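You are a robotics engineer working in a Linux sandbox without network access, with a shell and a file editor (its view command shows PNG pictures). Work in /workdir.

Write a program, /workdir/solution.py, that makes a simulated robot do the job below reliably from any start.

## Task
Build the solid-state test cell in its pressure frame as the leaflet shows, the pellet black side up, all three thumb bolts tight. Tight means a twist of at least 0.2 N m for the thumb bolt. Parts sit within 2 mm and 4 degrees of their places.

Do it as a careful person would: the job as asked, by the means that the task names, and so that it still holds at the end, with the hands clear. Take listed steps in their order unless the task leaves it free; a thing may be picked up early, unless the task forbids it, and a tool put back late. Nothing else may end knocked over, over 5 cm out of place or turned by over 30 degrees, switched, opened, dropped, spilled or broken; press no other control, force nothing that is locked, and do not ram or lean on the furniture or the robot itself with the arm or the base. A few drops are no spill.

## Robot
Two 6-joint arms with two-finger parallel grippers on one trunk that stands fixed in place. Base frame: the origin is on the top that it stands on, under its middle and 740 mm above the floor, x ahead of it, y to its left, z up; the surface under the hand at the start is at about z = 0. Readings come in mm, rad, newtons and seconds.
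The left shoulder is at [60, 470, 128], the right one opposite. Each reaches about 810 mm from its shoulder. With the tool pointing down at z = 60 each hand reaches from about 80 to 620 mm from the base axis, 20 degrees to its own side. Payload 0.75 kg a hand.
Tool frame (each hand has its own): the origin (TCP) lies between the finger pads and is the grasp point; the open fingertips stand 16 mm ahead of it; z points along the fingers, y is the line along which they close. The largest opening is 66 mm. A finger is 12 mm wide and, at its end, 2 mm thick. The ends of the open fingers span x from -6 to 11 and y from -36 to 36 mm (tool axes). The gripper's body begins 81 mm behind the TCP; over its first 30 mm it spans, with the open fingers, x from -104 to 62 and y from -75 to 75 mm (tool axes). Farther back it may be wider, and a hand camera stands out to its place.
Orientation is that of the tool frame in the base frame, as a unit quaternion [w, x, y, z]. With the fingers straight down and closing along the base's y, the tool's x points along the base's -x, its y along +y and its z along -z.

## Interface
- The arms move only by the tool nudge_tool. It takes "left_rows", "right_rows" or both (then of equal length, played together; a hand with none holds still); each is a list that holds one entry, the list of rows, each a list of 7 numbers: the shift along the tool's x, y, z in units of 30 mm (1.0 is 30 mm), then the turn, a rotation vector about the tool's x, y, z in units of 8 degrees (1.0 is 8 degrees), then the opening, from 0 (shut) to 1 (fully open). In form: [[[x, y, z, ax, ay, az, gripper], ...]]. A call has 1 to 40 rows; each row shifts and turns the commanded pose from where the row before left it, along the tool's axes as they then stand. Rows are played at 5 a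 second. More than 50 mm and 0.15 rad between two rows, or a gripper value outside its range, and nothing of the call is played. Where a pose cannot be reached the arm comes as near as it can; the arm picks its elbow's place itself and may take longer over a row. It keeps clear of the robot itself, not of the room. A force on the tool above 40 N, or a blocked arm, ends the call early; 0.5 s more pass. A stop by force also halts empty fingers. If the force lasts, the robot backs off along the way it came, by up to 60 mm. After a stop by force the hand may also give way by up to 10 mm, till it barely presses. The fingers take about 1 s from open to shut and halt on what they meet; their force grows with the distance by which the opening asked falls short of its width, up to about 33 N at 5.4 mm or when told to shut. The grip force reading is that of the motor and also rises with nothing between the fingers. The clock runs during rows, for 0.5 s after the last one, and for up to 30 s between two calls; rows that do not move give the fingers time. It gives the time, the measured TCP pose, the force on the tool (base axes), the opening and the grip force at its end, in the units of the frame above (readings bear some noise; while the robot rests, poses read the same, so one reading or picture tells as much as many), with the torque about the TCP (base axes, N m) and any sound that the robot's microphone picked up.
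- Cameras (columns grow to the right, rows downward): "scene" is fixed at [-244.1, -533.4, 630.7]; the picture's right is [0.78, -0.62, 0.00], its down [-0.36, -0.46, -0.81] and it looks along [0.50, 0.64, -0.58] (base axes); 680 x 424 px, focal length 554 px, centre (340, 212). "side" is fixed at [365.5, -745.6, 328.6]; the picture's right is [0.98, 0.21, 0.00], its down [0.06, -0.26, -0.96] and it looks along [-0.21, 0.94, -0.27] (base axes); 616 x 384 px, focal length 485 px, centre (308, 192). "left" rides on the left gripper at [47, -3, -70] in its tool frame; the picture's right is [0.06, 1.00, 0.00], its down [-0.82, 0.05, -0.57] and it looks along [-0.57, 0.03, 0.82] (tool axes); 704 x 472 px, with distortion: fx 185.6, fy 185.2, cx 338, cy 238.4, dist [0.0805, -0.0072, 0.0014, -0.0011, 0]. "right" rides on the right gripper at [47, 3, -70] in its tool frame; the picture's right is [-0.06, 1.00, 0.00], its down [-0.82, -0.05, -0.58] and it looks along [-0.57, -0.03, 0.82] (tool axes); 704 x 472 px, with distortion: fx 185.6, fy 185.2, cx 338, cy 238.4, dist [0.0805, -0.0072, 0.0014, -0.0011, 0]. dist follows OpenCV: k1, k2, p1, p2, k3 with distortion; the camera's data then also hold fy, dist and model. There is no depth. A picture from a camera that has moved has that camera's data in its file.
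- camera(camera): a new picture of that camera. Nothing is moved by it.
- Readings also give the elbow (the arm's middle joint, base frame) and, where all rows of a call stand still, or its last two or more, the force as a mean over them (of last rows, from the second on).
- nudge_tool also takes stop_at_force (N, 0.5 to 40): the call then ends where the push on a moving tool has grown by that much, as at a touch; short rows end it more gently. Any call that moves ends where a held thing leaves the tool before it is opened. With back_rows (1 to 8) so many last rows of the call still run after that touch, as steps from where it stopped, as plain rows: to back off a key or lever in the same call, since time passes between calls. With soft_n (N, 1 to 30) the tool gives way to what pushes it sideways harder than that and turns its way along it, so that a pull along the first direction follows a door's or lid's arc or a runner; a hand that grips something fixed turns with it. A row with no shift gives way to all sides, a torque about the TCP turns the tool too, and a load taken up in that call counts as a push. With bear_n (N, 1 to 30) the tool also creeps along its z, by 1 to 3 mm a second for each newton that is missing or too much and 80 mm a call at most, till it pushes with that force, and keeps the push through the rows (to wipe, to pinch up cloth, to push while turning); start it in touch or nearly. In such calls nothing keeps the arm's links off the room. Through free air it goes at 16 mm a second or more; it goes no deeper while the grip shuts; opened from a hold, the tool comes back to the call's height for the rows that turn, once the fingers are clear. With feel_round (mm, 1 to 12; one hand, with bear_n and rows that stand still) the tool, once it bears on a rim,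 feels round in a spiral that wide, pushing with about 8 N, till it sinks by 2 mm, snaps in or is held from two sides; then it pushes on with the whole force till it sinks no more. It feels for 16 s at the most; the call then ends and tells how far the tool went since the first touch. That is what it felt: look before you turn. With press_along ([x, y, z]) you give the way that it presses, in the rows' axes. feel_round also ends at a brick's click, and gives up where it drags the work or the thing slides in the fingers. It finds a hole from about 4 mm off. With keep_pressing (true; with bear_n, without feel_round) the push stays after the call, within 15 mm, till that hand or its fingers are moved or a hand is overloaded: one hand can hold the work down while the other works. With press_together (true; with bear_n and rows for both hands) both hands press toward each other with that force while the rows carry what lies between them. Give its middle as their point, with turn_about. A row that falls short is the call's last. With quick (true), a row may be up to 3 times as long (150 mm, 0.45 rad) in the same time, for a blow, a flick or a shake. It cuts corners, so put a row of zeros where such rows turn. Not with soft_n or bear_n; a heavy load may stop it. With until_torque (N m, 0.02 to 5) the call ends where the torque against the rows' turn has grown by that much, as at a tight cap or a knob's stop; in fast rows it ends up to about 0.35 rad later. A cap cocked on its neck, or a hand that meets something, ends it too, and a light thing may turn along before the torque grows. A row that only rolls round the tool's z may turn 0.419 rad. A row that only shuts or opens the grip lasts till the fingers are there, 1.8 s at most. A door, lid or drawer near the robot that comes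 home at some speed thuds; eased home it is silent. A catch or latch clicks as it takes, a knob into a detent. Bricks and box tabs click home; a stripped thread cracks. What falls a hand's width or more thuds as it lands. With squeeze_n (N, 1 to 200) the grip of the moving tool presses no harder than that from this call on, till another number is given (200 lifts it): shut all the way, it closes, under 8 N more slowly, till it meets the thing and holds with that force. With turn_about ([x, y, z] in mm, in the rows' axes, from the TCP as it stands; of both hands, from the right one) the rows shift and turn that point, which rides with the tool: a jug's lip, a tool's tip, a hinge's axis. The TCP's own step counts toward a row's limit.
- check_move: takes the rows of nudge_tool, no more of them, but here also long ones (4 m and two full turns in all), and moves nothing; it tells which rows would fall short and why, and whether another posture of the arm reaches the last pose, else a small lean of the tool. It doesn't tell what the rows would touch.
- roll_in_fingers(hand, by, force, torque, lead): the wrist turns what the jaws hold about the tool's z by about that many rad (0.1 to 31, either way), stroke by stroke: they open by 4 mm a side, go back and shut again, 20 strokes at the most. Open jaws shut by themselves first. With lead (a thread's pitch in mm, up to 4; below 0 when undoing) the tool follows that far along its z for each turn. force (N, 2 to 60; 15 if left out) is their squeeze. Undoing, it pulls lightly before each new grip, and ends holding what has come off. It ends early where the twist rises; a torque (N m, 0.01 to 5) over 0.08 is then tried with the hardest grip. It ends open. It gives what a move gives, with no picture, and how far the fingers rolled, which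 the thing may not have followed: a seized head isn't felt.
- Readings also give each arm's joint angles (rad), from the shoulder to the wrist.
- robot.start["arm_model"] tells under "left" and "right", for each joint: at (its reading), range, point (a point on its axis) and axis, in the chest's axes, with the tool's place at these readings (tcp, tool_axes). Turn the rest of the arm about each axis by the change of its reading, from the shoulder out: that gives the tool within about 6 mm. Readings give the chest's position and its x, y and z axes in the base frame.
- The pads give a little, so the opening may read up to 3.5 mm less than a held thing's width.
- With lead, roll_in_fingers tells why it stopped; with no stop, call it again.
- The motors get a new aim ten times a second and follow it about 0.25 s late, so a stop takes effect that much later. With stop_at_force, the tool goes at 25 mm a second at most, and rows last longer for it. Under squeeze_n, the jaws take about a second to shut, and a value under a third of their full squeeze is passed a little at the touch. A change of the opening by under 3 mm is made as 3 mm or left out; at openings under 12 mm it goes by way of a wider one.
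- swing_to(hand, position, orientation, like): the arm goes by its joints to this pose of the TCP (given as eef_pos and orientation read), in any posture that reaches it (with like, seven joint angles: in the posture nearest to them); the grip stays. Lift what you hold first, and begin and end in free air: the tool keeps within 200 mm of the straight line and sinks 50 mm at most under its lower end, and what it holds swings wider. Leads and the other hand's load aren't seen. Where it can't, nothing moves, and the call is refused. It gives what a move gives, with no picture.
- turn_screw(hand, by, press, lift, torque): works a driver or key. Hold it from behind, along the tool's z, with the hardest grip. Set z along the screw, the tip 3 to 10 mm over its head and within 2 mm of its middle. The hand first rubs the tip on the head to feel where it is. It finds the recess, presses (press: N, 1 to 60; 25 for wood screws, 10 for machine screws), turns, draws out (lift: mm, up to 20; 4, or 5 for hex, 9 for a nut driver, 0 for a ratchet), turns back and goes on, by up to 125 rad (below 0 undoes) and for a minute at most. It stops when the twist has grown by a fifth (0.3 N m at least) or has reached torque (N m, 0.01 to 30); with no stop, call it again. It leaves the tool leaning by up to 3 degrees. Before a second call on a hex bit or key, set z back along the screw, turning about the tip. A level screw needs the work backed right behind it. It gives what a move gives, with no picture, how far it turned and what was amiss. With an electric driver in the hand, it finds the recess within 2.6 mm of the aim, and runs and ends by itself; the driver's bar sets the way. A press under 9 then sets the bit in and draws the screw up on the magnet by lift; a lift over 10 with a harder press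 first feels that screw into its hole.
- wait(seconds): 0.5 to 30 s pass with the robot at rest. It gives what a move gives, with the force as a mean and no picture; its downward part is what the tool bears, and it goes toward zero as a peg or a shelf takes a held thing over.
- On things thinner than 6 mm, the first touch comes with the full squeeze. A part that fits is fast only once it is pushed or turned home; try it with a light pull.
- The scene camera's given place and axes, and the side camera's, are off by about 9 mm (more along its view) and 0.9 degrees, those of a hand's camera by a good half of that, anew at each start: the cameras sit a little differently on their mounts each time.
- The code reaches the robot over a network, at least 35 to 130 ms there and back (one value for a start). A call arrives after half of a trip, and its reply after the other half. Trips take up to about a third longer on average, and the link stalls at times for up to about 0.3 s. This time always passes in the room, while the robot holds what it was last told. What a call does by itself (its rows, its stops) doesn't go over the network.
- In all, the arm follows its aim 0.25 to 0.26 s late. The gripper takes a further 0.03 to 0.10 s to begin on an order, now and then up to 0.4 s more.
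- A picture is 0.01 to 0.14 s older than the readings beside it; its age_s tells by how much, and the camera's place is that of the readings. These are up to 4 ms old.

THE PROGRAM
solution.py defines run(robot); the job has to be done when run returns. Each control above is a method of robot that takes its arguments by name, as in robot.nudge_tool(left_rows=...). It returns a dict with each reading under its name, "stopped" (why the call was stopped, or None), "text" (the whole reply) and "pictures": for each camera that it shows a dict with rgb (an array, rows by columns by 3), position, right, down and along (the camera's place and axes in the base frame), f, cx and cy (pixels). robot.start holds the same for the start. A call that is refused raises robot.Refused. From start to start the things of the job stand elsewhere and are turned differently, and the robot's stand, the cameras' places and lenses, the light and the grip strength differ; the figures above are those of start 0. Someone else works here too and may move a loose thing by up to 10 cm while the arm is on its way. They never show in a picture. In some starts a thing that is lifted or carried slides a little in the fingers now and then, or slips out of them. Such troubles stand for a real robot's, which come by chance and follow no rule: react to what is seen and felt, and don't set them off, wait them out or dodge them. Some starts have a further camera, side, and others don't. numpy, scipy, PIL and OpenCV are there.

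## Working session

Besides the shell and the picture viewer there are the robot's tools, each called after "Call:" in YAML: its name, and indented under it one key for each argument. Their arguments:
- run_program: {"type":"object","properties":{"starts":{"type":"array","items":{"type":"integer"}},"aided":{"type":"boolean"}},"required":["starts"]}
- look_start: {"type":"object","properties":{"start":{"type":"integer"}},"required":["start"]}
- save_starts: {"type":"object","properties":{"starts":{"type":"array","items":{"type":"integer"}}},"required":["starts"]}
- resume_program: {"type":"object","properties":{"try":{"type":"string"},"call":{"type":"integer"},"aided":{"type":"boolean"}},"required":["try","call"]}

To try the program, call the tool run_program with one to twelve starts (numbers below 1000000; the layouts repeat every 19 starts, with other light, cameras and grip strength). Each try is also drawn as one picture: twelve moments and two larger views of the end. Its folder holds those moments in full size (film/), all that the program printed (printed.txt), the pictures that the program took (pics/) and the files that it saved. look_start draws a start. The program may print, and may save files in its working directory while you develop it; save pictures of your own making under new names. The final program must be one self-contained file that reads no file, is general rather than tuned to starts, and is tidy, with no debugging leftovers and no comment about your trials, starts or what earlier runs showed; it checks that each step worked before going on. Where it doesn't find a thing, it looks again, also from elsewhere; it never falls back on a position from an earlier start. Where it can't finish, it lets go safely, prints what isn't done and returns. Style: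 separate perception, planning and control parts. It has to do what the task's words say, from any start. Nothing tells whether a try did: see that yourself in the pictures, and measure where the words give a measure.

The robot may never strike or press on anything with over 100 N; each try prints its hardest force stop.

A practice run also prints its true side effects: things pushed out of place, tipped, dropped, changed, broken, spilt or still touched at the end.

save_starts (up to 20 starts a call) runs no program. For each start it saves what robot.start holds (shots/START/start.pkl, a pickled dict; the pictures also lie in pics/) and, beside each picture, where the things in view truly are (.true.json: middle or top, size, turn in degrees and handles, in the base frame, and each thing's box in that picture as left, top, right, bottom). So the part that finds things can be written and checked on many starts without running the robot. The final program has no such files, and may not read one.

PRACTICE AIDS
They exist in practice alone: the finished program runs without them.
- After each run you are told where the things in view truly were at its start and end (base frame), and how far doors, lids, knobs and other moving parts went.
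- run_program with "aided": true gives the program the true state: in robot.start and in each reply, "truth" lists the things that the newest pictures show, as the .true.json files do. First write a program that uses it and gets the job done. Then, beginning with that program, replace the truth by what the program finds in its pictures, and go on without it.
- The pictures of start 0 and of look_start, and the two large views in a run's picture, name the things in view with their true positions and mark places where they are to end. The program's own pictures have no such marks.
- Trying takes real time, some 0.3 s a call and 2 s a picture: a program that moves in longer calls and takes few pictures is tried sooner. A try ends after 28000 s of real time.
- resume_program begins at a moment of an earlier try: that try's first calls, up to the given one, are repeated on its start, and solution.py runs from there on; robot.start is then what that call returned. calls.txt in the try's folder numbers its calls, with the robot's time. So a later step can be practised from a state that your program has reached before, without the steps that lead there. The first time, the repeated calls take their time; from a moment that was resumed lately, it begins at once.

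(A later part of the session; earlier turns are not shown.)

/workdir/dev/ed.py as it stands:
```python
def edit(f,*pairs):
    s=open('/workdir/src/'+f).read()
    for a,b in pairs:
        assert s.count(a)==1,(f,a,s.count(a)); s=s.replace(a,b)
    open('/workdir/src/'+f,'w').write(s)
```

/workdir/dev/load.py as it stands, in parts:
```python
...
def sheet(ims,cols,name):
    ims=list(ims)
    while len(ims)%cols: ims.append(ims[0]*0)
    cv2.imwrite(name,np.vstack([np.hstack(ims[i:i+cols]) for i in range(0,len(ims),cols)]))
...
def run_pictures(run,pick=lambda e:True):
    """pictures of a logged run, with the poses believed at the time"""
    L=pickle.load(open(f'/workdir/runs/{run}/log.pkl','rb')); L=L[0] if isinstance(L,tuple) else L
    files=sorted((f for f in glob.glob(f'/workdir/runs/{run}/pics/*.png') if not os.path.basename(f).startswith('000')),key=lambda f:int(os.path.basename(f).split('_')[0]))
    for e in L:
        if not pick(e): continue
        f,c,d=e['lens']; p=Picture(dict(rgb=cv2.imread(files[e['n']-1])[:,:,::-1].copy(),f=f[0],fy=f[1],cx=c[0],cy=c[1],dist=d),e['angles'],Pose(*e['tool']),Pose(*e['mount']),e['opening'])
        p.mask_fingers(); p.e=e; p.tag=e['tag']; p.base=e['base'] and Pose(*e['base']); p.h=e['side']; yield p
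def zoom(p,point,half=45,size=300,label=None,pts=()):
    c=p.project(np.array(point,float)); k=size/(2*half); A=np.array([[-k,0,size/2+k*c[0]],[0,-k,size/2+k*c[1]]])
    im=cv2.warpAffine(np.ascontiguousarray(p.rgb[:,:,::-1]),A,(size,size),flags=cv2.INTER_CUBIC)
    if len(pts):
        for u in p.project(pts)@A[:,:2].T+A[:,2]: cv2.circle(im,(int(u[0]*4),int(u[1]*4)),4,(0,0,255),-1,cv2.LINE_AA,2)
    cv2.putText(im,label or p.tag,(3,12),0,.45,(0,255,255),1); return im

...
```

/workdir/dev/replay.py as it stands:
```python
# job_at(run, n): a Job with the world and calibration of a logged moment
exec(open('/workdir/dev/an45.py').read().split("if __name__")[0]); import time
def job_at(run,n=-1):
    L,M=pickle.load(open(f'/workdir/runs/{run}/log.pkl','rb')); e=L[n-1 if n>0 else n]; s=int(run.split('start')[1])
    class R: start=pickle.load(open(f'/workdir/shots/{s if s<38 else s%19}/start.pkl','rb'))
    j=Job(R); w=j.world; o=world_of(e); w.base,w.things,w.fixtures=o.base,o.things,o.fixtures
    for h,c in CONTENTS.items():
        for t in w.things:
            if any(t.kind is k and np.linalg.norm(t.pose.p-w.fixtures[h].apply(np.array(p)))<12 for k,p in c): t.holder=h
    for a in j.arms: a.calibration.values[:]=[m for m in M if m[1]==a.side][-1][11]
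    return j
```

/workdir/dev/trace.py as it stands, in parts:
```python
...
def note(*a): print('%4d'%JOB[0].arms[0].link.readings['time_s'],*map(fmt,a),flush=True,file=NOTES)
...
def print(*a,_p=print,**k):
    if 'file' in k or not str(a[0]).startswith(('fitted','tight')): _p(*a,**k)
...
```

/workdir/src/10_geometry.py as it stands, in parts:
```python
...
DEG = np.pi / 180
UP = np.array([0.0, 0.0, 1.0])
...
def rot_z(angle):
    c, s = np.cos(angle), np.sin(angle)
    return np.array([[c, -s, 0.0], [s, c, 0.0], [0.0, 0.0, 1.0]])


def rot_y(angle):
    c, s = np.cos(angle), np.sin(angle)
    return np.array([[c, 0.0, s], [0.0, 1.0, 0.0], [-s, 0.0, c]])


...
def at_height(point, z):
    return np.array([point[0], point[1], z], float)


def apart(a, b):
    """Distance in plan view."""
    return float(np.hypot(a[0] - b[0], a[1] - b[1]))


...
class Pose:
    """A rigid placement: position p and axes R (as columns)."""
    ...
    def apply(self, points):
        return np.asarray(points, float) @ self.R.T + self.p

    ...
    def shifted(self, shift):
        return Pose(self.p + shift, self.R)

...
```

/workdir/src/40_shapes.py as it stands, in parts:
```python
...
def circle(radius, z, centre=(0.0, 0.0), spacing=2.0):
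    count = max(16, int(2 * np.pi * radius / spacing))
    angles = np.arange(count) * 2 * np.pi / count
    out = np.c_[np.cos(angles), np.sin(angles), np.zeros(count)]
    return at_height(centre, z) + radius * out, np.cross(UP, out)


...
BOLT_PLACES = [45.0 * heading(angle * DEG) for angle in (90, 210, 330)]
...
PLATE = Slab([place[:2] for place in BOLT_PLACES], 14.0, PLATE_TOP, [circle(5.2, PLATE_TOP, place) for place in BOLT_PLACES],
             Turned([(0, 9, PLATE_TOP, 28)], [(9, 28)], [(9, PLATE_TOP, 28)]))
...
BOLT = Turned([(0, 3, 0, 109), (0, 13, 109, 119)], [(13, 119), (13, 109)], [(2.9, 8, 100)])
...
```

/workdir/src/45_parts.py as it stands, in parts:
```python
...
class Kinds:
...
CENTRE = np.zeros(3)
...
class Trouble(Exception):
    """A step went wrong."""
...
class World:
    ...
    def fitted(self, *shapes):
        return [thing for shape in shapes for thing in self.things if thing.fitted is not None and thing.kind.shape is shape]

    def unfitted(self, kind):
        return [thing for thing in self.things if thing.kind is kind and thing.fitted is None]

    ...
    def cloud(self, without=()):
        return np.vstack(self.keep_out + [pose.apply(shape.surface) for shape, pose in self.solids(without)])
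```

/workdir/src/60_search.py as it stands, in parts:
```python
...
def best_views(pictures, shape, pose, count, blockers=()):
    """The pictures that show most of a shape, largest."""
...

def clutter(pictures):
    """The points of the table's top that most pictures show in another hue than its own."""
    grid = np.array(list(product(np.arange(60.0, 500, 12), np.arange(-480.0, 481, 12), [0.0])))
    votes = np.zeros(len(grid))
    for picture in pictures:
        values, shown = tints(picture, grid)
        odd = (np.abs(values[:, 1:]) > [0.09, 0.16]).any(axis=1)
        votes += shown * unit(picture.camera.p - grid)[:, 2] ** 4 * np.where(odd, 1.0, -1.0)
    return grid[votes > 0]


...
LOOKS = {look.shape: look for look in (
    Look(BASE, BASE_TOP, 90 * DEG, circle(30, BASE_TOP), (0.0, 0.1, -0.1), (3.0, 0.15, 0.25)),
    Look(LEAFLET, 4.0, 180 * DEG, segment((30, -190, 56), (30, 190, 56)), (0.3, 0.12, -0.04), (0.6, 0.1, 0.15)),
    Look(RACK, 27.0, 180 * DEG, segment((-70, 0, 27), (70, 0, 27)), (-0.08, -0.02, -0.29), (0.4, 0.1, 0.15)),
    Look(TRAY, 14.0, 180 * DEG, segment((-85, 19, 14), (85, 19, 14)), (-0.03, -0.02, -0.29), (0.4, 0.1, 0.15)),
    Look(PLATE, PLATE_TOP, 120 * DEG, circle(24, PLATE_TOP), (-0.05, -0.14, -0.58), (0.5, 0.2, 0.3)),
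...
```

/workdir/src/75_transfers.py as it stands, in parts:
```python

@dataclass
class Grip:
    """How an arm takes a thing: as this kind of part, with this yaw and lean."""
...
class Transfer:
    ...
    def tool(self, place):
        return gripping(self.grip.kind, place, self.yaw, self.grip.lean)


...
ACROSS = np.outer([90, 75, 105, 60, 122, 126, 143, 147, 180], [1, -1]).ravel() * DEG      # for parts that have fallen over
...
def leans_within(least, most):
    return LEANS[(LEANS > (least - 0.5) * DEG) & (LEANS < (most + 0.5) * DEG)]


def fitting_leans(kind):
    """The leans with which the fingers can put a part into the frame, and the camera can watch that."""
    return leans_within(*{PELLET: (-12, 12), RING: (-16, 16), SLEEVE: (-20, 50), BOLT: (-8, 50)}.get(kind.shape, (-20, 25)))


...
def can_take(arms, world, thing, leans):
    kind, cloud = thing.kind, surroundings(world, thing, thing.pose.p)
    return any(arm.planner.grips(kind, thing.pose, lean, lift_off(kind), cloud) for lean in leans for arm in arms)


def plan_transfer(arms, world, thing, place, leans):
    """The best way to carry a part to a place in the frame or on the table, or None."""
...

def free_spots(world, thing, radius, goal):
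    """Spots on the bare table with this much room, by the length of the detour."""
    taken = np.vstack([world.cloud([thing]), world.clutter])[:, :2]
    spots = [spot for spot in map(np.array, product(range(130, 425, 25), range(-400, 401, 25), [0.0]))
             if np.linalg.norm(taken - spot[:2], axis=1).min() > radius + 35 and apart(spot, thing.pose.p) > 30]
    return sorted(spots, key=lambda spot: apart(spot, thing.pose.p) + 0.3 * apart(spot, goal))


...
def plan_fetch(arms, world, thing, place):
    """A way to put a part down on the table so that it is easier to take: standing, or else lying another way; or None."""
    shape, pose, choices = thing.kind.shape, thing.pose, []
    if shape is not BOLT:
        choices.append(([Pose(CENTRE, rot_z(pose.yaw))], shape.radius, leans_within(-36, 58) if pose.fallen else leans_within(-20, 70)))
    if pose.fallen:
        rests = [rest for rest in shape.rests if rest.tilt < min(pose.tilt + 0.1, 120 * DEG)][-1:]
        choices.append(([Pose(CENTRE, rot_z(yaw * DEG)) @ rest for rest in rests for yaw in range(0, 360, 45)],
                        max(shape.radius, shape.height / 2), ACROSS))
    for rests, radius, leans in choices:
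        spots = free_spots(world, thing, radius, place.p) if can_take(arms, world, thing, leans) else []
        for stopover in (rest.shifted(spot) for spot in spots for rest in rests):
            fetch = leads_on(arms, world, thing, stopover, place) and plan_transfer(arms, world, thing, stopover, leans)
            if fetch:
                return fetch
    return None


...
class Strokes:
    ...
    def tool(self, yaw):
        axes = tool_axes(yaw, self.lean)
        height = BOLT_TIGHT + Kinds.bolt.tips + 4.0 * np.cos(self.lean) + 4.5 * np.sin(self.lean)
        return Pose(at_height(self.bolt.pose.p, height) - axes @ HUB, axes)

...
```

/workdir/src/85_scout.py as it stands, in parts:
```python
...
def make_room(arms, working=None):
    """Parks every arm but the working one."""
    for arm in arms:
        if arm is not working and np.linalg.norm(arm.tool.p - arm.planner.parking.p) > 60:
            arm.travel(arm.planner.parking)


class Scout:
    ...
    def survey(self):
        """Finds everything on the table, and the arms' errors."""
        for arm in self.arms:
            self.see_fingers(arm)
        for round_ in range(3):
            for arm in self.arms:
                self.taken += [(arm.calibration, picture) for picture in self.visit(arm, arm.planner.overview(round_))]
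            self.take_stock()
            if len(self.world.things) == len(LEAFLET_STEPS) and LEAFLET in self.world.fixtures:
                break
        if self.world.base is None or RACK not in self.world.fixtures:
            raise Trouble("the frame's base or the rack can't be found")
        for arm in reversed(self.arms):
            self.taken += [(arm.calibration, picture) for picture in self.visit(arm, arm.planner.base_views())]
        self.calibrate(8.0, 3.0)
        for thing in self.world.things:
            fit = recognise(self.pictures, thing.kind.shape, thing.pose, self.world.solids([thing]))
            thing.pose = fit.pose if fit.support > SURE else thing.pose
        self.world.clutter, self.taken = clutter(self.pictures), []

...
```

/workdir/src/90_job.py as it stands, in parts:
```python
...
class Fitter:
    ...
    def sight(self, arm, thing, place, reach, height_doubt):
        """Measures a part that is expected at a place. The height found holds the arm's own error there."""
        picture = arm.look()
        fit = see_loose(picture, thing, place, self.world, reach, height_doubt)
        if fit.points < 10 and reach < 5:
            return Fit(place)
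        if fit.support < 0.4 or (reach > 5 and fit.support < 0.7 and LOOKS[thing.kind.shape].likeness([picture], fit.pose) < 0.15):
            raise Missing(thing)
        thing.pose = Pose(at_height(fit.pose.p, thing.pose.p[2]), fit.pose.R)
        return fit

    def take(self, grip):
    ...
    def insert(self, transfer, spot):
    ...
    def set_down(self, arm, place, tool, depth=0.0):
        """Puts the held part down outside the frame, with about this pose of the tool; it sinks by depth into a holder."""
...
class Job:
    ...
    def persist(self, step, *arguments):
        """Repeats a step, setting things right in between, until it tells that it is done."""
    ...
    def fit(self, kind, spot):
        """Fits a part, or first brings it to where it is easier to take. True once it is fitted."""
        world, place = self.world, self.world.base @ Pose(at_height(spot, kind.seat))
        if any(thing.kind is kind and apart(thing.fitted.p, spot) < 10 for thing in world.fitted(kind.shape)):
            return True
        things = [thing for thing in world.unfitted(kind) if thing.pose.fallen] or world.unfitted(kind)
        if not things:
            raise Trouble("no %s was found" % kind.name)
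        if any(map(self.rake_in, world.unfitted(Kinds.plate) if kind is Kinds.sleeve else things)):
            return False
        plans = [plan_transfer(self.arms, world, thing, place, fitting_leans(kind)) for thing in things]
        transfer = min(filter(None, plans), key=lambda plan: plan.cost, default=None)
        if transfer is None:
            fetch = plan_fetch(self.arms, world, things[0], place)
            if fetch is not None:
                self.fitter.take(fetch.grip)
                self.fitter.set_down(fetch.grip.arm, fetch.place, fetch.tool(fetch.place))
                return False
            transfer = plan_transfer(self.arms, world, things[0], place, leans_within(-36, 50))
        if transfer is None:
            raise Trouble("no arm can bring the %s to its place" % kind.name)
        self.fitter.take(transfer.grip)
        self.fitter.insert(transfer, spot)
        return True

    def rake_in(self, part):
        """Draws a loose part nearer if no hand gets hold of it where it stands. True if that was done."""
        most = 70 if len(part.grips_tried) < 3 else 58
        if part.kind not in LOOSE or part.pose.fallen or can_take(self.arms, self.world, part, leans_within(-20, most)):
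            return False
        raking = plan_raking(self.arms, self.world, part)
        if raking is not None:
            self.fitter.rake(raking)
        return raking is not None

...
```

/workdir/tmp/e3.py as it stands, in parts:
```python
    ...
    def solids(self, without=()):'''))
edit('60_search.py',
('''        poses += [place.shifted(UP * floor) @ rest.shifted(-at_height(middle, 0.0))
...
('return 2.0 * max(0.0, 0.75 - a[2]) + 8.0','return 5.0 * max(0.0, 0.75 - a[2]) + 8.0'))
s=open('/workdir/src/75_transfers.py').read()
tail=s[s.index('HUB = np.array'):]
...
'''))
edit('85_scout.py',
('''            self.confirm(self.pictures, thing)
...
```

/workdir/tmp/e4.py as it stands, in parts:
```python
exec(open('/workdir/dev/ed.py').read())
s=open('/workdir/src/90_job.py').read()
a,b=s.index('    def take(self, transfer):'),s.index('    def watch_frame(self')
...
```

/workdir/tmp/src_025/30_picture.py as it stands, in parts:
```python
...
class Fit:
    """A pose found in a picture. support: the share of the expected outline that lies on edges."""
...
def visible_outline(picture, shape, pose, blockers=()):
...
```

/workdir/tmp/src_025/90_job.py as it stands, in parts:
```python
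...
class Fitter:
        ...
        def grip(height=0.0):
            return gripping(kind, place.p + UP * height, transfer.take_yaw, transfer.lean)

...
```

View /workdir/tmp/z.png

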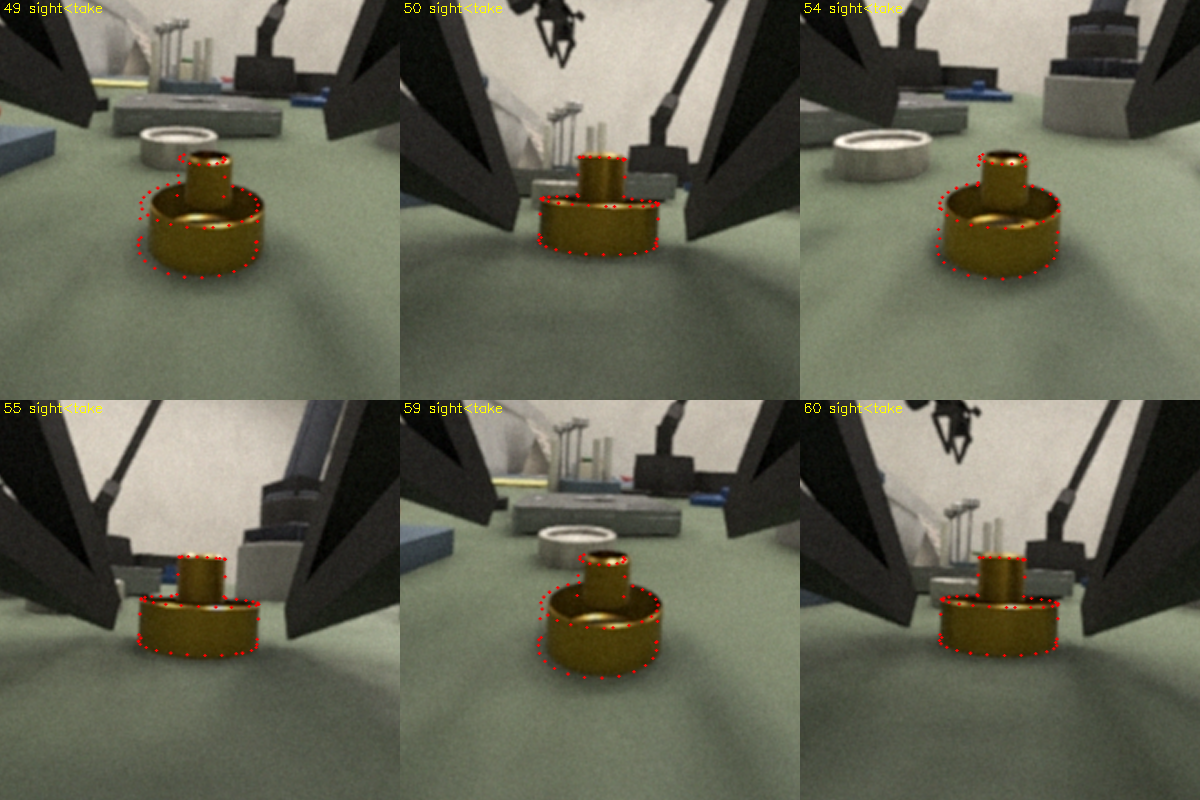

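```bash
cd /workdir && cat src/10_geometry.py src/20_kinematics.py; cat dev/ed.py
```

```text
from contextlib import contextmanager
from dataclasses import dataclass, replace
from functools import cached_property, lru_cache
from itertools import chain, islice, product, takewhile

import cv2
import numpy as np
from scipy.optimize import least_squares
from scipy.spatial import ConvexHull
from scipy.spatial.transform import Rotation

DEG = np.pi / 180
UP = np.array([0.0, 0.0, 1.0])


# =====================================================================
# Geometry
# =====================================================================

def rotation(vector):
    return cv2.Rodrigues(np.asarray(vector, float))[0]


def rotation_vector(matrix):
    return Rotation.from_matrix(matrix).as_rotvec()


def rot_z(angle):
    c, s = np.cos(angle), np.sin(angle)
    return np.array([[c, -s, 0.0], [s, c, 0.0], [0.0, 0.0, 1.0]])


def rot_y(angle):
    c, s = np.cos(angle), np.sin(angle)
    return np.array([[c, 0.0, s], [0.0, 1.0, 0.0], [-s, 0.0, c]])


def wrap(angle, period=2 * np.pi):
    return (angle + period / 2) % period - period / 2


def heading(angle):
    return np.array([np.cos(angle), np.sin(angle), 0.0])


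def unit(vectors):
    return vectors / (np.linalg.norm(vectors, axis=-1, keepdims=True) + 1e-12)


def turn_between(a, b):
    """The shortest turn that takes one direction to another."""
    axis = np.cross(a, b)
    return rotation(unit(axis) * np.arctan2(np.linalg.norm(axis), a @ b))


def at_height(point, z):
    return np.array([point[0], point[1], z], float)


def apart(a, b):
    """Distance in plan view."""
    return float(np.hypot(a[0] - b[0], a[1] - b[1]))


def tool_axes(yaw, lean=0.0):
    """The tool pointing down, its camera side facing away from yaw, its tips leaning toward yaw."""
    return rot_z(yaw) @ rot_y(np.pi - lean)


class Pose:
    """A rigid placement: position p and axes R (as columns)."""

    def __init__(self, p, R=None):
        self.p = np.array(p, float)
        self.R = np.eye(3) if R is None else R

    def __matmul__(self, other):
        return Pose(self.p + self.R @ other.p, self.R @ other.R)

    def inverse(self):
        return Pose(-self.R.T @ self.p, self.R.T)

    def apply(self, points):
        return np.asarray(points, float) @ self.R.T + self.p

    def local(self, points):
        return (np.asarray(points, float) - self.p) @ self.R

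    def shifted(self, shift):
        return Pose(self.p + shift, self.R)

    def varied(self, change):
        """Shifted by change[:3] and turned in place by change[3:], both in the outer axes."""
        return Pose(self.p + change[:3], rotation(change[3:]) @ self.R)

    def change_to(self, other):
        return np.r_[other.p - self.p, rotation_vector(other.R @ self.R.T)]

    @property
    def yaw(self):
        return float(np.arctan2(-self.R[0, 1], self.R[1, 1]))

    @property
    def tilt(self):
        return float(np.arccos(np.clip(self.R[2, 2], -1.0, 1.0)))

    @property
    def fallen(self):
        return self.tilt > 20 * DEG


def settled(pose, z=None):
    """The same pose standing upright, at another height if one is given."""
    return Pose(at_height(pose.p, pose.p[2] if z is None else z), rot_z(pose.yaw))


# =====================================================================
# Arm model
# =====================================================================

JOINTS = [0, 1, 3, 4, 5, 6]                 # the moving entries of the seven joint readings
TICK = 2 * np.pi / 4096                     # one encoder step
TURN_INWARD, TURN_OUTWARD = 76.0 * DEG, 64.0 * DEG   # beyond these the arm meets its own base


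class Kinematics:
    """Closed-form model of one arm. Angles turn about z, y, y, z, y, z from the shoulder out."""

    def __init__(self, model, chest):
        at, axes, points = (np.array(model[key])[JOINTS] for key in ("at", "axis", "point"))
        self.signs, frame, frames = np.ones(6), np.eye(3), []
        for i, turn in enumerate((rot_z, rot_y, rot_y, rot_z, rot_y, rot_z)):
            self.signs[i] = np.sign(axes[i] @ frame[:, 2 if turn is rot_z else 1])
            frame = frame @ turn(self.signs[i] * at[i])
            frames.append(frame)
        self.shoulder = points[1] + chest
        self.upper = frames[1].T @ (points[2] - points[1]) * [1, 0, 1]
        self.fore = np.linalg.norm(points[4] - points[2])
        self.hand = np.linalg.norm(np.array(model["tcp"]) - points[4])
        limits = np.sort(np.array(model["range"])[JOINTS] * self.signs[:, None], axis=1)
        limits[0] = (-TURN_INWARD, TURN_OUTWARD) if self.shoulder[1] > 0 else (-TURN_OUTWARD, TURN_INWARD)
        self.low, self.high = limits.T
        self.kink = np.arctan2(self.upper[0], self.upper[2])
        self.low[2] = self.kink + 0.14          # short of the stretched elbow

    def chain(self, a):
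        """Elbow, wrist centre, the six joint axes and the tool's pose."""
        plane = rot_z(a[0])
        fore = plane @ rot_y(a[1] + a[2])
        rolled = fore @ rot_z(a[3])
        tool = rolled @ rot_y(a[4]) @ rot_z(a[5])
        elbow = self.shoulder + plane @ rot_y(a[1]) @ self.upper
        wrist = elbow + self.fore * fore[:, 2]
        axes = np.array([UP, plane[:, 1], plane[:, 1], fore[:, 2], rolled[:, 1], tool[:, 2]])
        return elbow, wrist, axes, Pose(wrist + self.hand * tool[:, 2], tool)

    def forward(self, a):
        return self.chain(a)[3]

    def jacobian(self, a, point):
        """Shift of a point carried by the tool, and the tool's turn, for each joint."""
        elbow, wrist, axes, _ = self.chain(a)
        pivots = np.array([self.shoulder, self.shoulder, elbow, wrist, wrist, wrist])
        return np.vstack([np.cross(axes, point - pivots).T, axes.T])

    def weight_torque(self, a):
        """Torque of the arm's own weight about each joint, in N m."""
        elbow, wrist, axes, tool = self.chain(a)
        masses = ((1, 0.8, 0.3 * self.shoulder + 0.7 * elbow), (2, 0.75, 0.4 * elbow + 0.6 * wrist),
                  (5, 0.75, tool.apply([-8.0, 0.0, -115.0])))
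        pivots = np.array([self.shoulder, self.shoulder, elbow, wrist, wrist, wrist])
        torque = np.zeros(6)
        for link, mass, centre in masses:
            arm = centre - pivots[:link + 1]
            torque[:link + 1] += 9.81e-3 * mass * (axes[:link + 1, 1] * arm[:, 0] - axes[:link + 1, 0] * arm[:, 1])
        return torque

    def inverse(self, pose):
        """Joint angles with the elbow up; with the elbow stretched where the arm is too short."""
        x, y, z = pose.p - self.hand * pose.R[:, 2] - self.shoulder
        reach, upper = np.sqrt(x * x + y * y + z * z), np.hypot(self.upper[0], self.upper[2])
        bend = np.arccos(np.clip((reach ** 2 - upper ** 2 - self.fore ** 2) / (2 * upper * self.fore), -1.0, 1.0))
        rise = np.arctan2(self.fore * np.sin(bend), upper + self.fore * np.cos(bend))
        a0, a1, a2 = np.arctan2(y, x), np.arctan2(np.hypot(x, y), z) - rise - self.kink, bend + self.kink
        M = rot_y(a1 + a2).T @ rot_z(a0).T @ pose.R
        return np.array([a0, a1, a2, np.arctan2(M[1, 2], M[0, 2]), np.arccos(np.clip(M[2, 2], -1, 1)),
                         np.arctan2(M[2, 1], -M[2, 0])])

    def allows(self, a, margin=0.0):
        """Within the joint ranges and clear of the straight wrist."""
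        slack = margin + np.array([0.0, 0.03, 0.03, 0.05, 0.05, 0.05])
        return a[4] > 0.3 and bool(np.all(a >= self.low + slack) and np.all(a <= self.high - slack))
def edit(f,*pairs):
    s=open('/workdir/src/'+f).read()
    for a,b in pairs:
        assert s.count(a)==1,(f,a,s.count(a)); s=s.replace(a,b)
    open('/workdir/src/'+f,'w').write(s)
```

```bash
cd /workdir && cat > tmp/e.py <<'EOF'
exec(open('/workdir/dev/ed.py').read())
edit('10_geometry.py',("import ConvexHull","import ConvexHull, KDTree"))
edit('75_transfers.py',('''def free_spots(world, thing, radius, goal):
    """Spots on the bare table with this much room, by the length of the detour."""
    taken = np.vstack([world.cloud([thing]), world.clutter])[:, :2]
    spots = [spot for spot in map(np.array, product(range(130, 425, 25), range(-400, 401, 25), [0.0]))
             if np.linalg.norm(taken - spot[:2], axis=1).min() > radius + 35 and apart(spot, thing.pose.p) > 30]
    return sorted(spots, key=lambda spot: apart(spot, thing.pose.p) + 0.3 * apart(spot, goal))
''','''def stopovers(world, thing, rests, goal):
    """Poses on the bare table; those with a short detour and much room come first."""
    taken, found = KDTree(np.vstack([world.cloud([thing]), world.clutter])[:, :2]), []
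    for x, y, rest in product(range(80, 425, 25), range(-400, 401, 25), rests):
        pose = rest.shifted([x, y, 0.0])
        room = taken.query(pose.apply(thing.kind.shape.surface)[:, :2])[0].min()
        if room > 15.0 and apart(pose.p, thing.pose.p) > 30.0:
            found.append((apart(pose.p, thing.pose.p) + 0.3 * apart(pose.p, goal) + 8.0 * max(0.0, 40.0 - room), pose))
    return [pose for _, pose in sorted(found, key=lambda option: option[0])]
'''),
('''        choices.append(([Pose(CENTRE, rot_z(pose.yaw))], shape.radius, leans_within(-36, 58) if pose.fallen else leans_within(-20, 70)))''',
 '''        choices.append(([Pose(CENTRE, rot_z(pose.yaw))], leans_within(-36, 58) if pose.fallen else leans_within(-20, 70)))'''),
('''for rest in rests for yaw in range(0, 360, 45)],
                        max(shape.radius, shape.height / 2), ACROSS))
    for rests, radius, leans in choices:
        spots = free_spots(world, thing, radius, place.p) if can_take(arms, world, thing, leans) else []
        for stopover in (rest.shifted(spot) for spot in spots for rest in rests):
''','''for rest in rests for yaw in range(0, 360, 45)], ACROSS))
    for rests, leans in choices:
        for stopover in stopovers(world, thing, rests, place.p)[:300] if can_take(arms, world, thing, leans) else ():
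'''))
edit('60_search.py',('''def clutter(pictures):
    """The points of the table's top that most pictures show in another hue than its own."""
    grid = np.array(list(product(np.arange(60.0, 500, 12), np.arange(-480.0, 481, 12), [0.0])))
''','''def clutter(pictures, cloud):
    """The points of the table's top, away from all that is known, that most pictures show in another hue than its own."""
    grid = np.array(list(product(np.arange(0.0, 500, 12), np.arange(-480.0, 481, 12), [0.0])))
    grid = grid[KDTree(cloud[:, :2]).query(grid[:, :2])[0] > 22.0]
'''))
edit('85_scout.py',("clutter(self.pictures), []","clutter(self.pictures, self.world.cloud()), []"))
edit('90_job.py',('''        if fit.points < 10 and reach < 5:
            return Fit(place)
        if fit.support < 0.4 or (reach > 5 and fit.support < 0.7 and LOOKS''','''        if reach < 5 and (fit.points < 10 or fit.support < 0.4 or (fit.support < 0.6 and apart(fit.pose.p, place.p) > 4.0)):
            return Fit(place)
        if fit.support < 0.4 or (reach > 5 and fit.support < 0.7 and LOOKS'''))
EOF
python3 tmp/e.py; cat > dev/an51.py <<'EOF'
exec(open('/workdir/dev/replay.py').read())
def draw(w,sp):
    im=np.full((760,1100,3),255,np.uint8); f=lambda p:(int(550-p[1]),int(600-p[0]))
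    for p in w.cloud(): cv2.circle(im,f(p),1,(0,0,0),-1)
    for p in w.clutter: cv2.circle(im,f(p),3,(0,0,255),-1)
    for p in sp: cv2.circle(im,f(p),2,(0,200,0),-1)
    return cv2.resize(im,None,fx=.6,fy=.6,interpolation=cv2.INTER_AREA)
def prep(run):
    j=job_at(run); w=j.world; w.clutter=clutter(list(run_pictures(run,lambda e:2<e['n']<37)),job_at(run,37).world.cloud()); return j,w
j,w=prep('026_start7'); part=min(w.unfitted(Kinds.bolt),key=lambda t:apart(t.pose.p,[434,-228]))
part.pose=Pose([423.04,-492.93,2.99],rot_z(88.85*DEG)@rot_y(84.76*DEG)); part.holder=None
place=w.base@Pose(at_height(BOLT_PLACES[0],14.3)); t=time.time()
f=plan_fetch(j.arms,w,part,place); print(f and (f.place.p,f.place.yaw/DEG,f.grip.lean/DEG),time.time()-t)
a=draw(w,f.place.apply(BOLT.surface) if f else [])
j,w=prep('026_start4'); part=w.unfitted(Kinds.plate)[0]; t=time.time()
f=plan_fetch(j.arms,w,part,w.base@Pose(UP*101)); print(f and (f.place.p,f.place.yaw/DEG,f.grip.lean/DEG),time.time()-t)
b=draw(w,f.place.apply(PLATE.surface) if f else [])
cv2.imwrite('tmp/z.png',np.hstack([a,b]))
EOF
python3 dev/an51.py
```

```text
(array([ 396.9 , -358.1 ,    2.99]), -135.0, np.float64(-90.0)) 2.310124635696411
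(array([  80., -225.,    0.]), 11.457521152379648, np.float64(54.0)) 4.783095598220825
```

View /workdir/tmp/z.png

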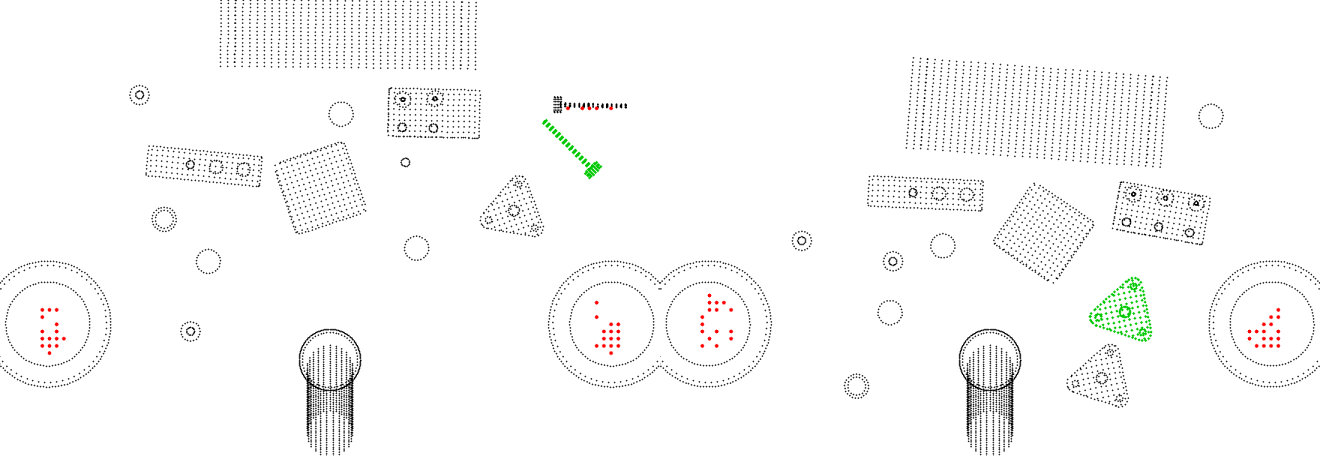

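```bash
cd /workdir && grep -A22 "376 DROP" runs/026_start7/notes.txt | cut -c1-120; cat > dev/zq.py <<'EOF'
# zq.py RUN half x y z n... : zoom on a point
exec(open('/workdir/dev/load.py').read())
run,half=sys.argv[1],int(sys.argv[2]); pt=np.array(list(map(float,sys.argv[3:6]))); ns=list(map(int,sys.argv[6:]))
ims=[zoom(p,pt,half,400,'%d %s'%(p.e['n'],p.tag)) for p in run_pictures(run,lambda e:e['n'] in ns)]
sheet(ims,min(3,len(ims)),'/workdir/tmp/z.png')
EOF
python3 dev/zq.py 026_start7 150 430 -300 30 59 60 61
```

```text
 376 DROP [434.19, -228.82, 59.19]
 377 RECOVER forced drop
 396   search 85 27.0 0.79 [410.75, -172.36, 0.0]
 396   search 13 119 0.28 [481.31, -86.17, 0.0]
 396   search 13 119 0.36 [432.81, -145.4, 27.0]
 396   fallen 0.0 0.36 [438.46, -88.37, 8.42] 84.76 -9.12
 396   fallen 27.0 0.45 [453.03, -167.56, 35.42] 84.76 89.16
 482   search 85 27.0 0.81 [411.22, -172.11, 0.0]
 482   search 13 119 0.24 [171.66, 232.12, 0.0]
 482   search 13 119 0.22 [155.44, 188.37, 14.0]
 482   fallen 0.0 0.59 [424.23, -433.69, 8.42] 84.76 88.85
 482   fallen 27.0 0.38 [452.29, -199.94, 35.42] 84.76 -92.27
 482   fallen 21.0 0.24 [231.34, -21.87, 29.42] 84.76 -71.35
 482   fallen 14.0 0.49 [297.36, 266.73, 22.42] 84.76 86.91
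 482 found thumb bolt [423.04, -492.93, 2.99] tilt 84.76 yaw 88.85 middle [424.23, -433.69, 8.42] near [436.86, -228.66,
 482 NO FETCH
 482 END
```

View /workdir/tmp/z.png

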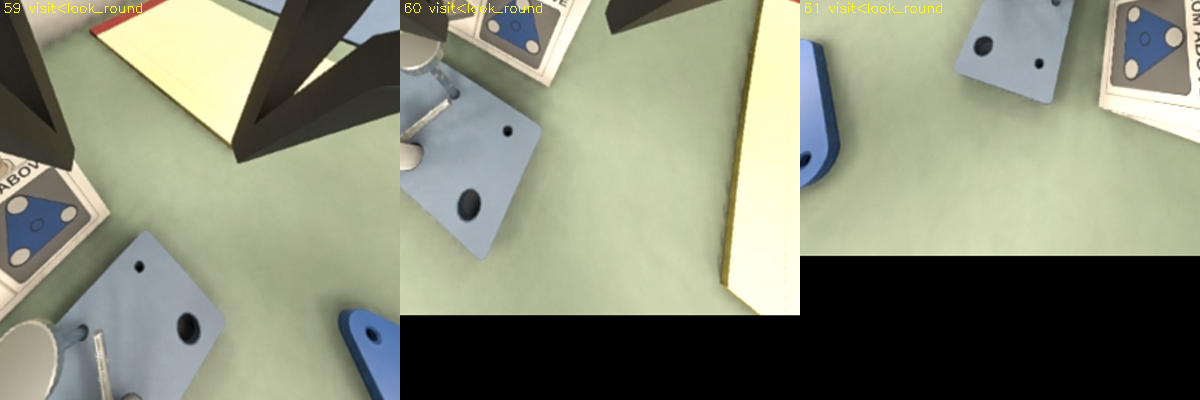

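```bash
cd /workdir && cat > tmp/v.py <<'EOF'
exec(open('/workdir/dev/load.py').read())
P=list(run_pictures('026_start7',lambda e:e['n']>58)); pose=Pose([423.04,-492.93,2.99],rot_z(88.85*DEG)@rot_y(84.76*DEG))
V=best_views(P,BOLT,pose,3); ims=[zoom(p,pose.apply(UP*60),120,400,str(p.e['n']),visible_outline(p,BOLT,pose)[0][::2]) for p in V]
ims+=[zoom(p,[420,-150,40],120,400,str(p.e['n'])) for p in P[:3]]
sheet(ims,3,'tmp/z.png')
EOF
python3 tmp/v.py
```

```text
(no output)
```

View /workdir/tmp/z.png

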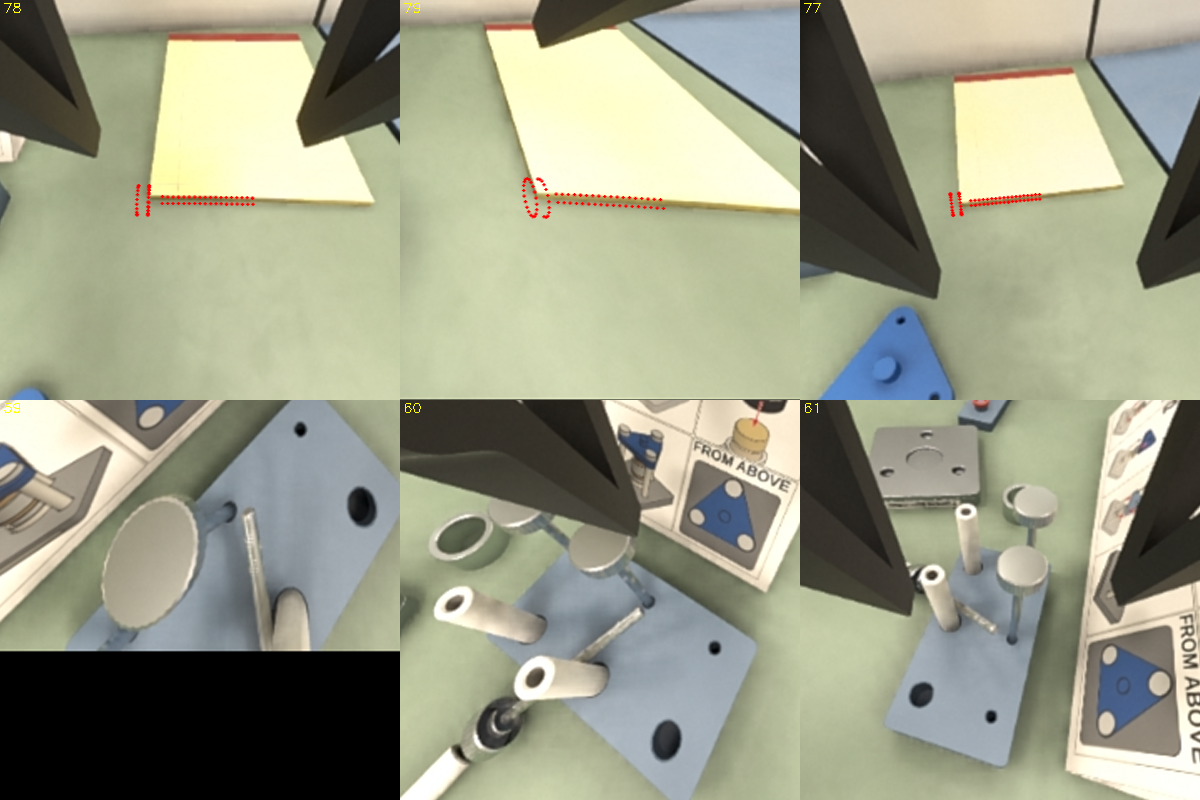

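```bash
cd /workdir && cat > tmp/e.py <<'EOF'
exec(open('/workdir/dev/ed.py').read())
edit('60_search.py',("that most pictures show in another hue than its own.","that most pictures show brighter or in another hue."),
("odd = (np.abs(values[:, 1:]) > [0.09, 0.16]).any(axis=1)","odd = (values[:, 0] > 0.25) | (np.abs(values[:, 1:]) > [0.09, 0.16]).any(axis=1)"))
edit('75_transfers.py',('''        rests = [rest for rest in shape.rests if rest.tilt < min(pose.tilt + 0.1, 120 * DEG)][-1:]
''','''        rests = sorted(shape.rests, key=lambda rest: abs(rest.tilt - min(pose.tilt, 90 * DEG)))[:1]
'''))
EOF
python3 tmp/e.py; cat > dev/an52.py <<'EOF'
exec(open('/workdir/dev/replay.py').read())
def draw(w):
    im=np.full((760,1100,3),255,np.uint8); f=lambda p:(int(550-p[1]),int(600-p[0]))
    for p in w.cloud(): cv2.circle(im,f(p),1,(0,0,0),-1)
    for p in w.clutter: cv2.circle(im,f(p),5,(0,0,255),-1)
    return cv2.resize(im,None,fx=.36,fy=.36,interpolation=cv2.INTER_AREA)
ims=[]
for s in (0,1,2,3,4,5,7,9,23):
    run='026_start%d'%s; w=job_at(run,37).world; w.clutter=clutter(list(run_pictures(run,lambda e:4<e['n']<37)),w.cloud()); ims.append(draw(w))
sheet(ims,3,'tmp/z.png')
EOF
python3 dev/an52.py
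```

```text
(no output)
```

View /workdir/tmp/z.png

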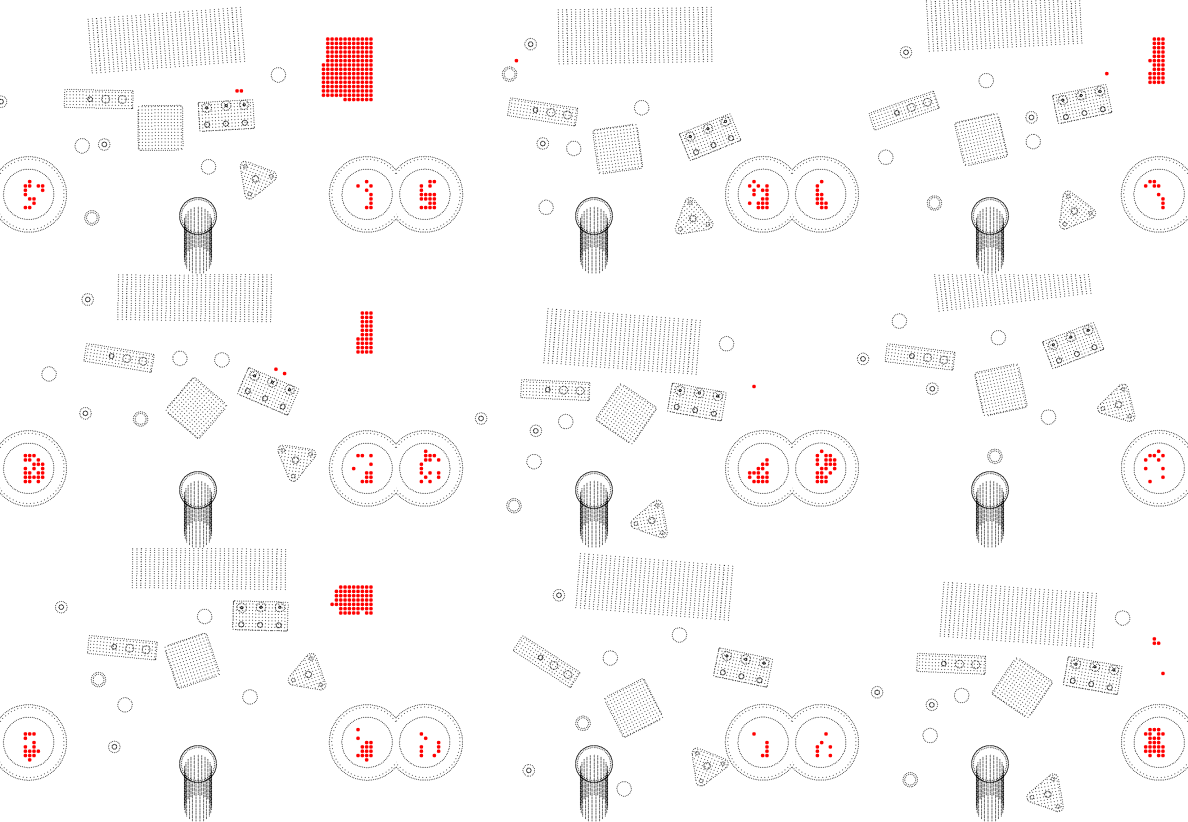

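```bash
cd /workdir && cat > tmp/e.py <<'EOF'
exec(open('/workdir/dev/ed.py').read())
edit('75_transfers.py',('''@dataclass
class Raking:''','''def plan_next(arms, world, things, place):
    """The next transfer for one of these like parts: to the place, or else to a stopover; or None."""
    def direct(leans):
        plans = [plan_transfer(arms, world, thing, place, leans) for thing in things]
        return min(filter(None, plans), key=lambda plan: plan.cost, default=None)

    fetches = (plan_fetch(arms, world, thing, place) for thing in things)
    return direct(fitting_leans(things[0].kind)) or next(filter(None, fetches), None) or direct(leans_within(-36, 58))


@dataclass
class Raking:'''))
s=open('/workdir/src/90_job.py').read()
a=s.index('        things = [thing for thing in world.unfitted(kind) if thing.pose.fallen]'); b=s.index('    def rake_in')
edit('90_job.py',(s[a:b],'''        things = world.unfitted(kind)
        if not things:
            raise Trouble("no %s was found" % kind.name)
        if any(map(self.rake_in, world.unfitted(Kinds.plate) if kind is Kinds.sleeve else things)):
            return False
        groups = [[thing for thing in things if thing.pose.fallen == fallen] for fallen in (True, False)]
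        transfer = next(filter(None, (plan_next(self.arms, world, group, place) for group in groups if group)), None)
        if transfer is None:
            raise Trouble("no arm can bring the %s to its place" % kind.name)
        self.fitter.take(transfer.grip)
        if transfer.place is place:
            self.fitter.insert(transfer, spot)
        else:
            self.fitter.set_down(transfer.grip.arm, transfer.place, transfer.tool(transfer.place))
        return transfer.place is place

'''))
EOF
python3 tmp/e.py; (timeout 550 python3 dev/plancheck.py 4 9 11 > tmp/pc1.txt 2>&1 &  timeout 550 python3 dev/plancheck.py 0 12 17 13 15 > tmp/pc2.txt 2>&1; wait); cat tmp/pc1.txt tmp/pc2.txt; cat > dev/retight.py <<'EOF'

_make=Job.build
def build(j):
    _make(j)
    for bolt in j.world.fitted(BOLT)[:2]:
        note('RECHECK'); j.persist(j.tighten,bolt)
    make_room(j.arms)
Job.build=build
EOF
sh dev/mk.sh dev/trace.py dev/retight.py
```

```text
4 - cup:l4 pist:l4 ring:r0 Fl54> body:l12 jack:l20 pell:l8 ring:l8 pist:l8 cap:r0 RAKEr(60,35,45,yaw158) slee:r0 slee:r0 slee:r0 Fr58> plat:r-12 bolt:r0 bolt:r0 bolt:r0 Tr0/180 Tr0/180 Tr0/180 20s
9 - RAKEr(78,45,60,yaw158) Fr58> cup:r-12 Fl48> pist:r16 ring:r4 body:l20 jack:r0 Fl0> pell:r12 ring:r16 pist:l20 cap:r0 slee:r0 slee:r16 slee:r0 Fr45> plat:r-4 bolt:r0 bolt:r16 bolt:r0 Tr0/180 Tr20/90 Tr0/180 29s
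11 - cup:l-20 pist:l-8 ring:r0 body:l8 Fl67> jack:l-12 pell:l-8 ring:l-8 pist:l-12 cap:l25 slee:r0 slee:r-8 slee:r0 Fr54> plat:r0 bolt:r0 bolt:r-8 bolt:r0 Tl0/180 Tr0/180 Tr15/90 15s
0 - cup:l0 pist:l0 ring:l0 Fl40> body:l-8 jack:r16 pell:l0 ring:l0 pist:l0 cap:r16 slee:l0 slee:r8 slee:l12 plat:r20 bolt:l4 bolt:l16 bolt:r30 Tl0/180 Tl0/180 Tl0/180 41s
12 - Fl58> cup:l-8 pist:r-20 ring:l-8 body:l-20 jack:l8 pell:l-8 ring:l-8 pist:l-8 cap:r20 slee:l16 slee:l20 slee:r8 plat:r20 bolt:l16 bolt:r25 bolt:r20 Tl15/110 Tl0/180 Tl30/100 29s
17 - cup:l-8 pist:r-8 ring:l-8 body:l-16 jack:l-8 pell:l-8 ring:l-8 pist:r8 cap:r-8 slee:r-20 slee:r0 slee:r12 Fr58> plat:r-12 bolt:r20 bolt:r4 bolt:r-4 Tl25/90 Tr15/130 Tl0/180 20s
13 - cup:l0 Fl35> pist:l-8 ring:l0 body:l0 jack:l0 pell:l0 ring:l0 pist:l0 cap:l25 slee:r0 slee:r-4 slee:r0 plat:r0 bolt:r0 bolt:r-4 bolt:r0 Tr0/180 Tl0/180 Tr8/130 10s
15 - cup:l-16 Fl58> pist:l-12 ring:l0 body:l0 jack:l0 pell:l0 ring:l0 pist:l0 cap:r4 slee:r25 slee:r8 slee:r0 plat:r12 bolt:r30 bolt:r25 bolt:r8 Tl0/180 Tl0/180 Tl0/180 179s
```

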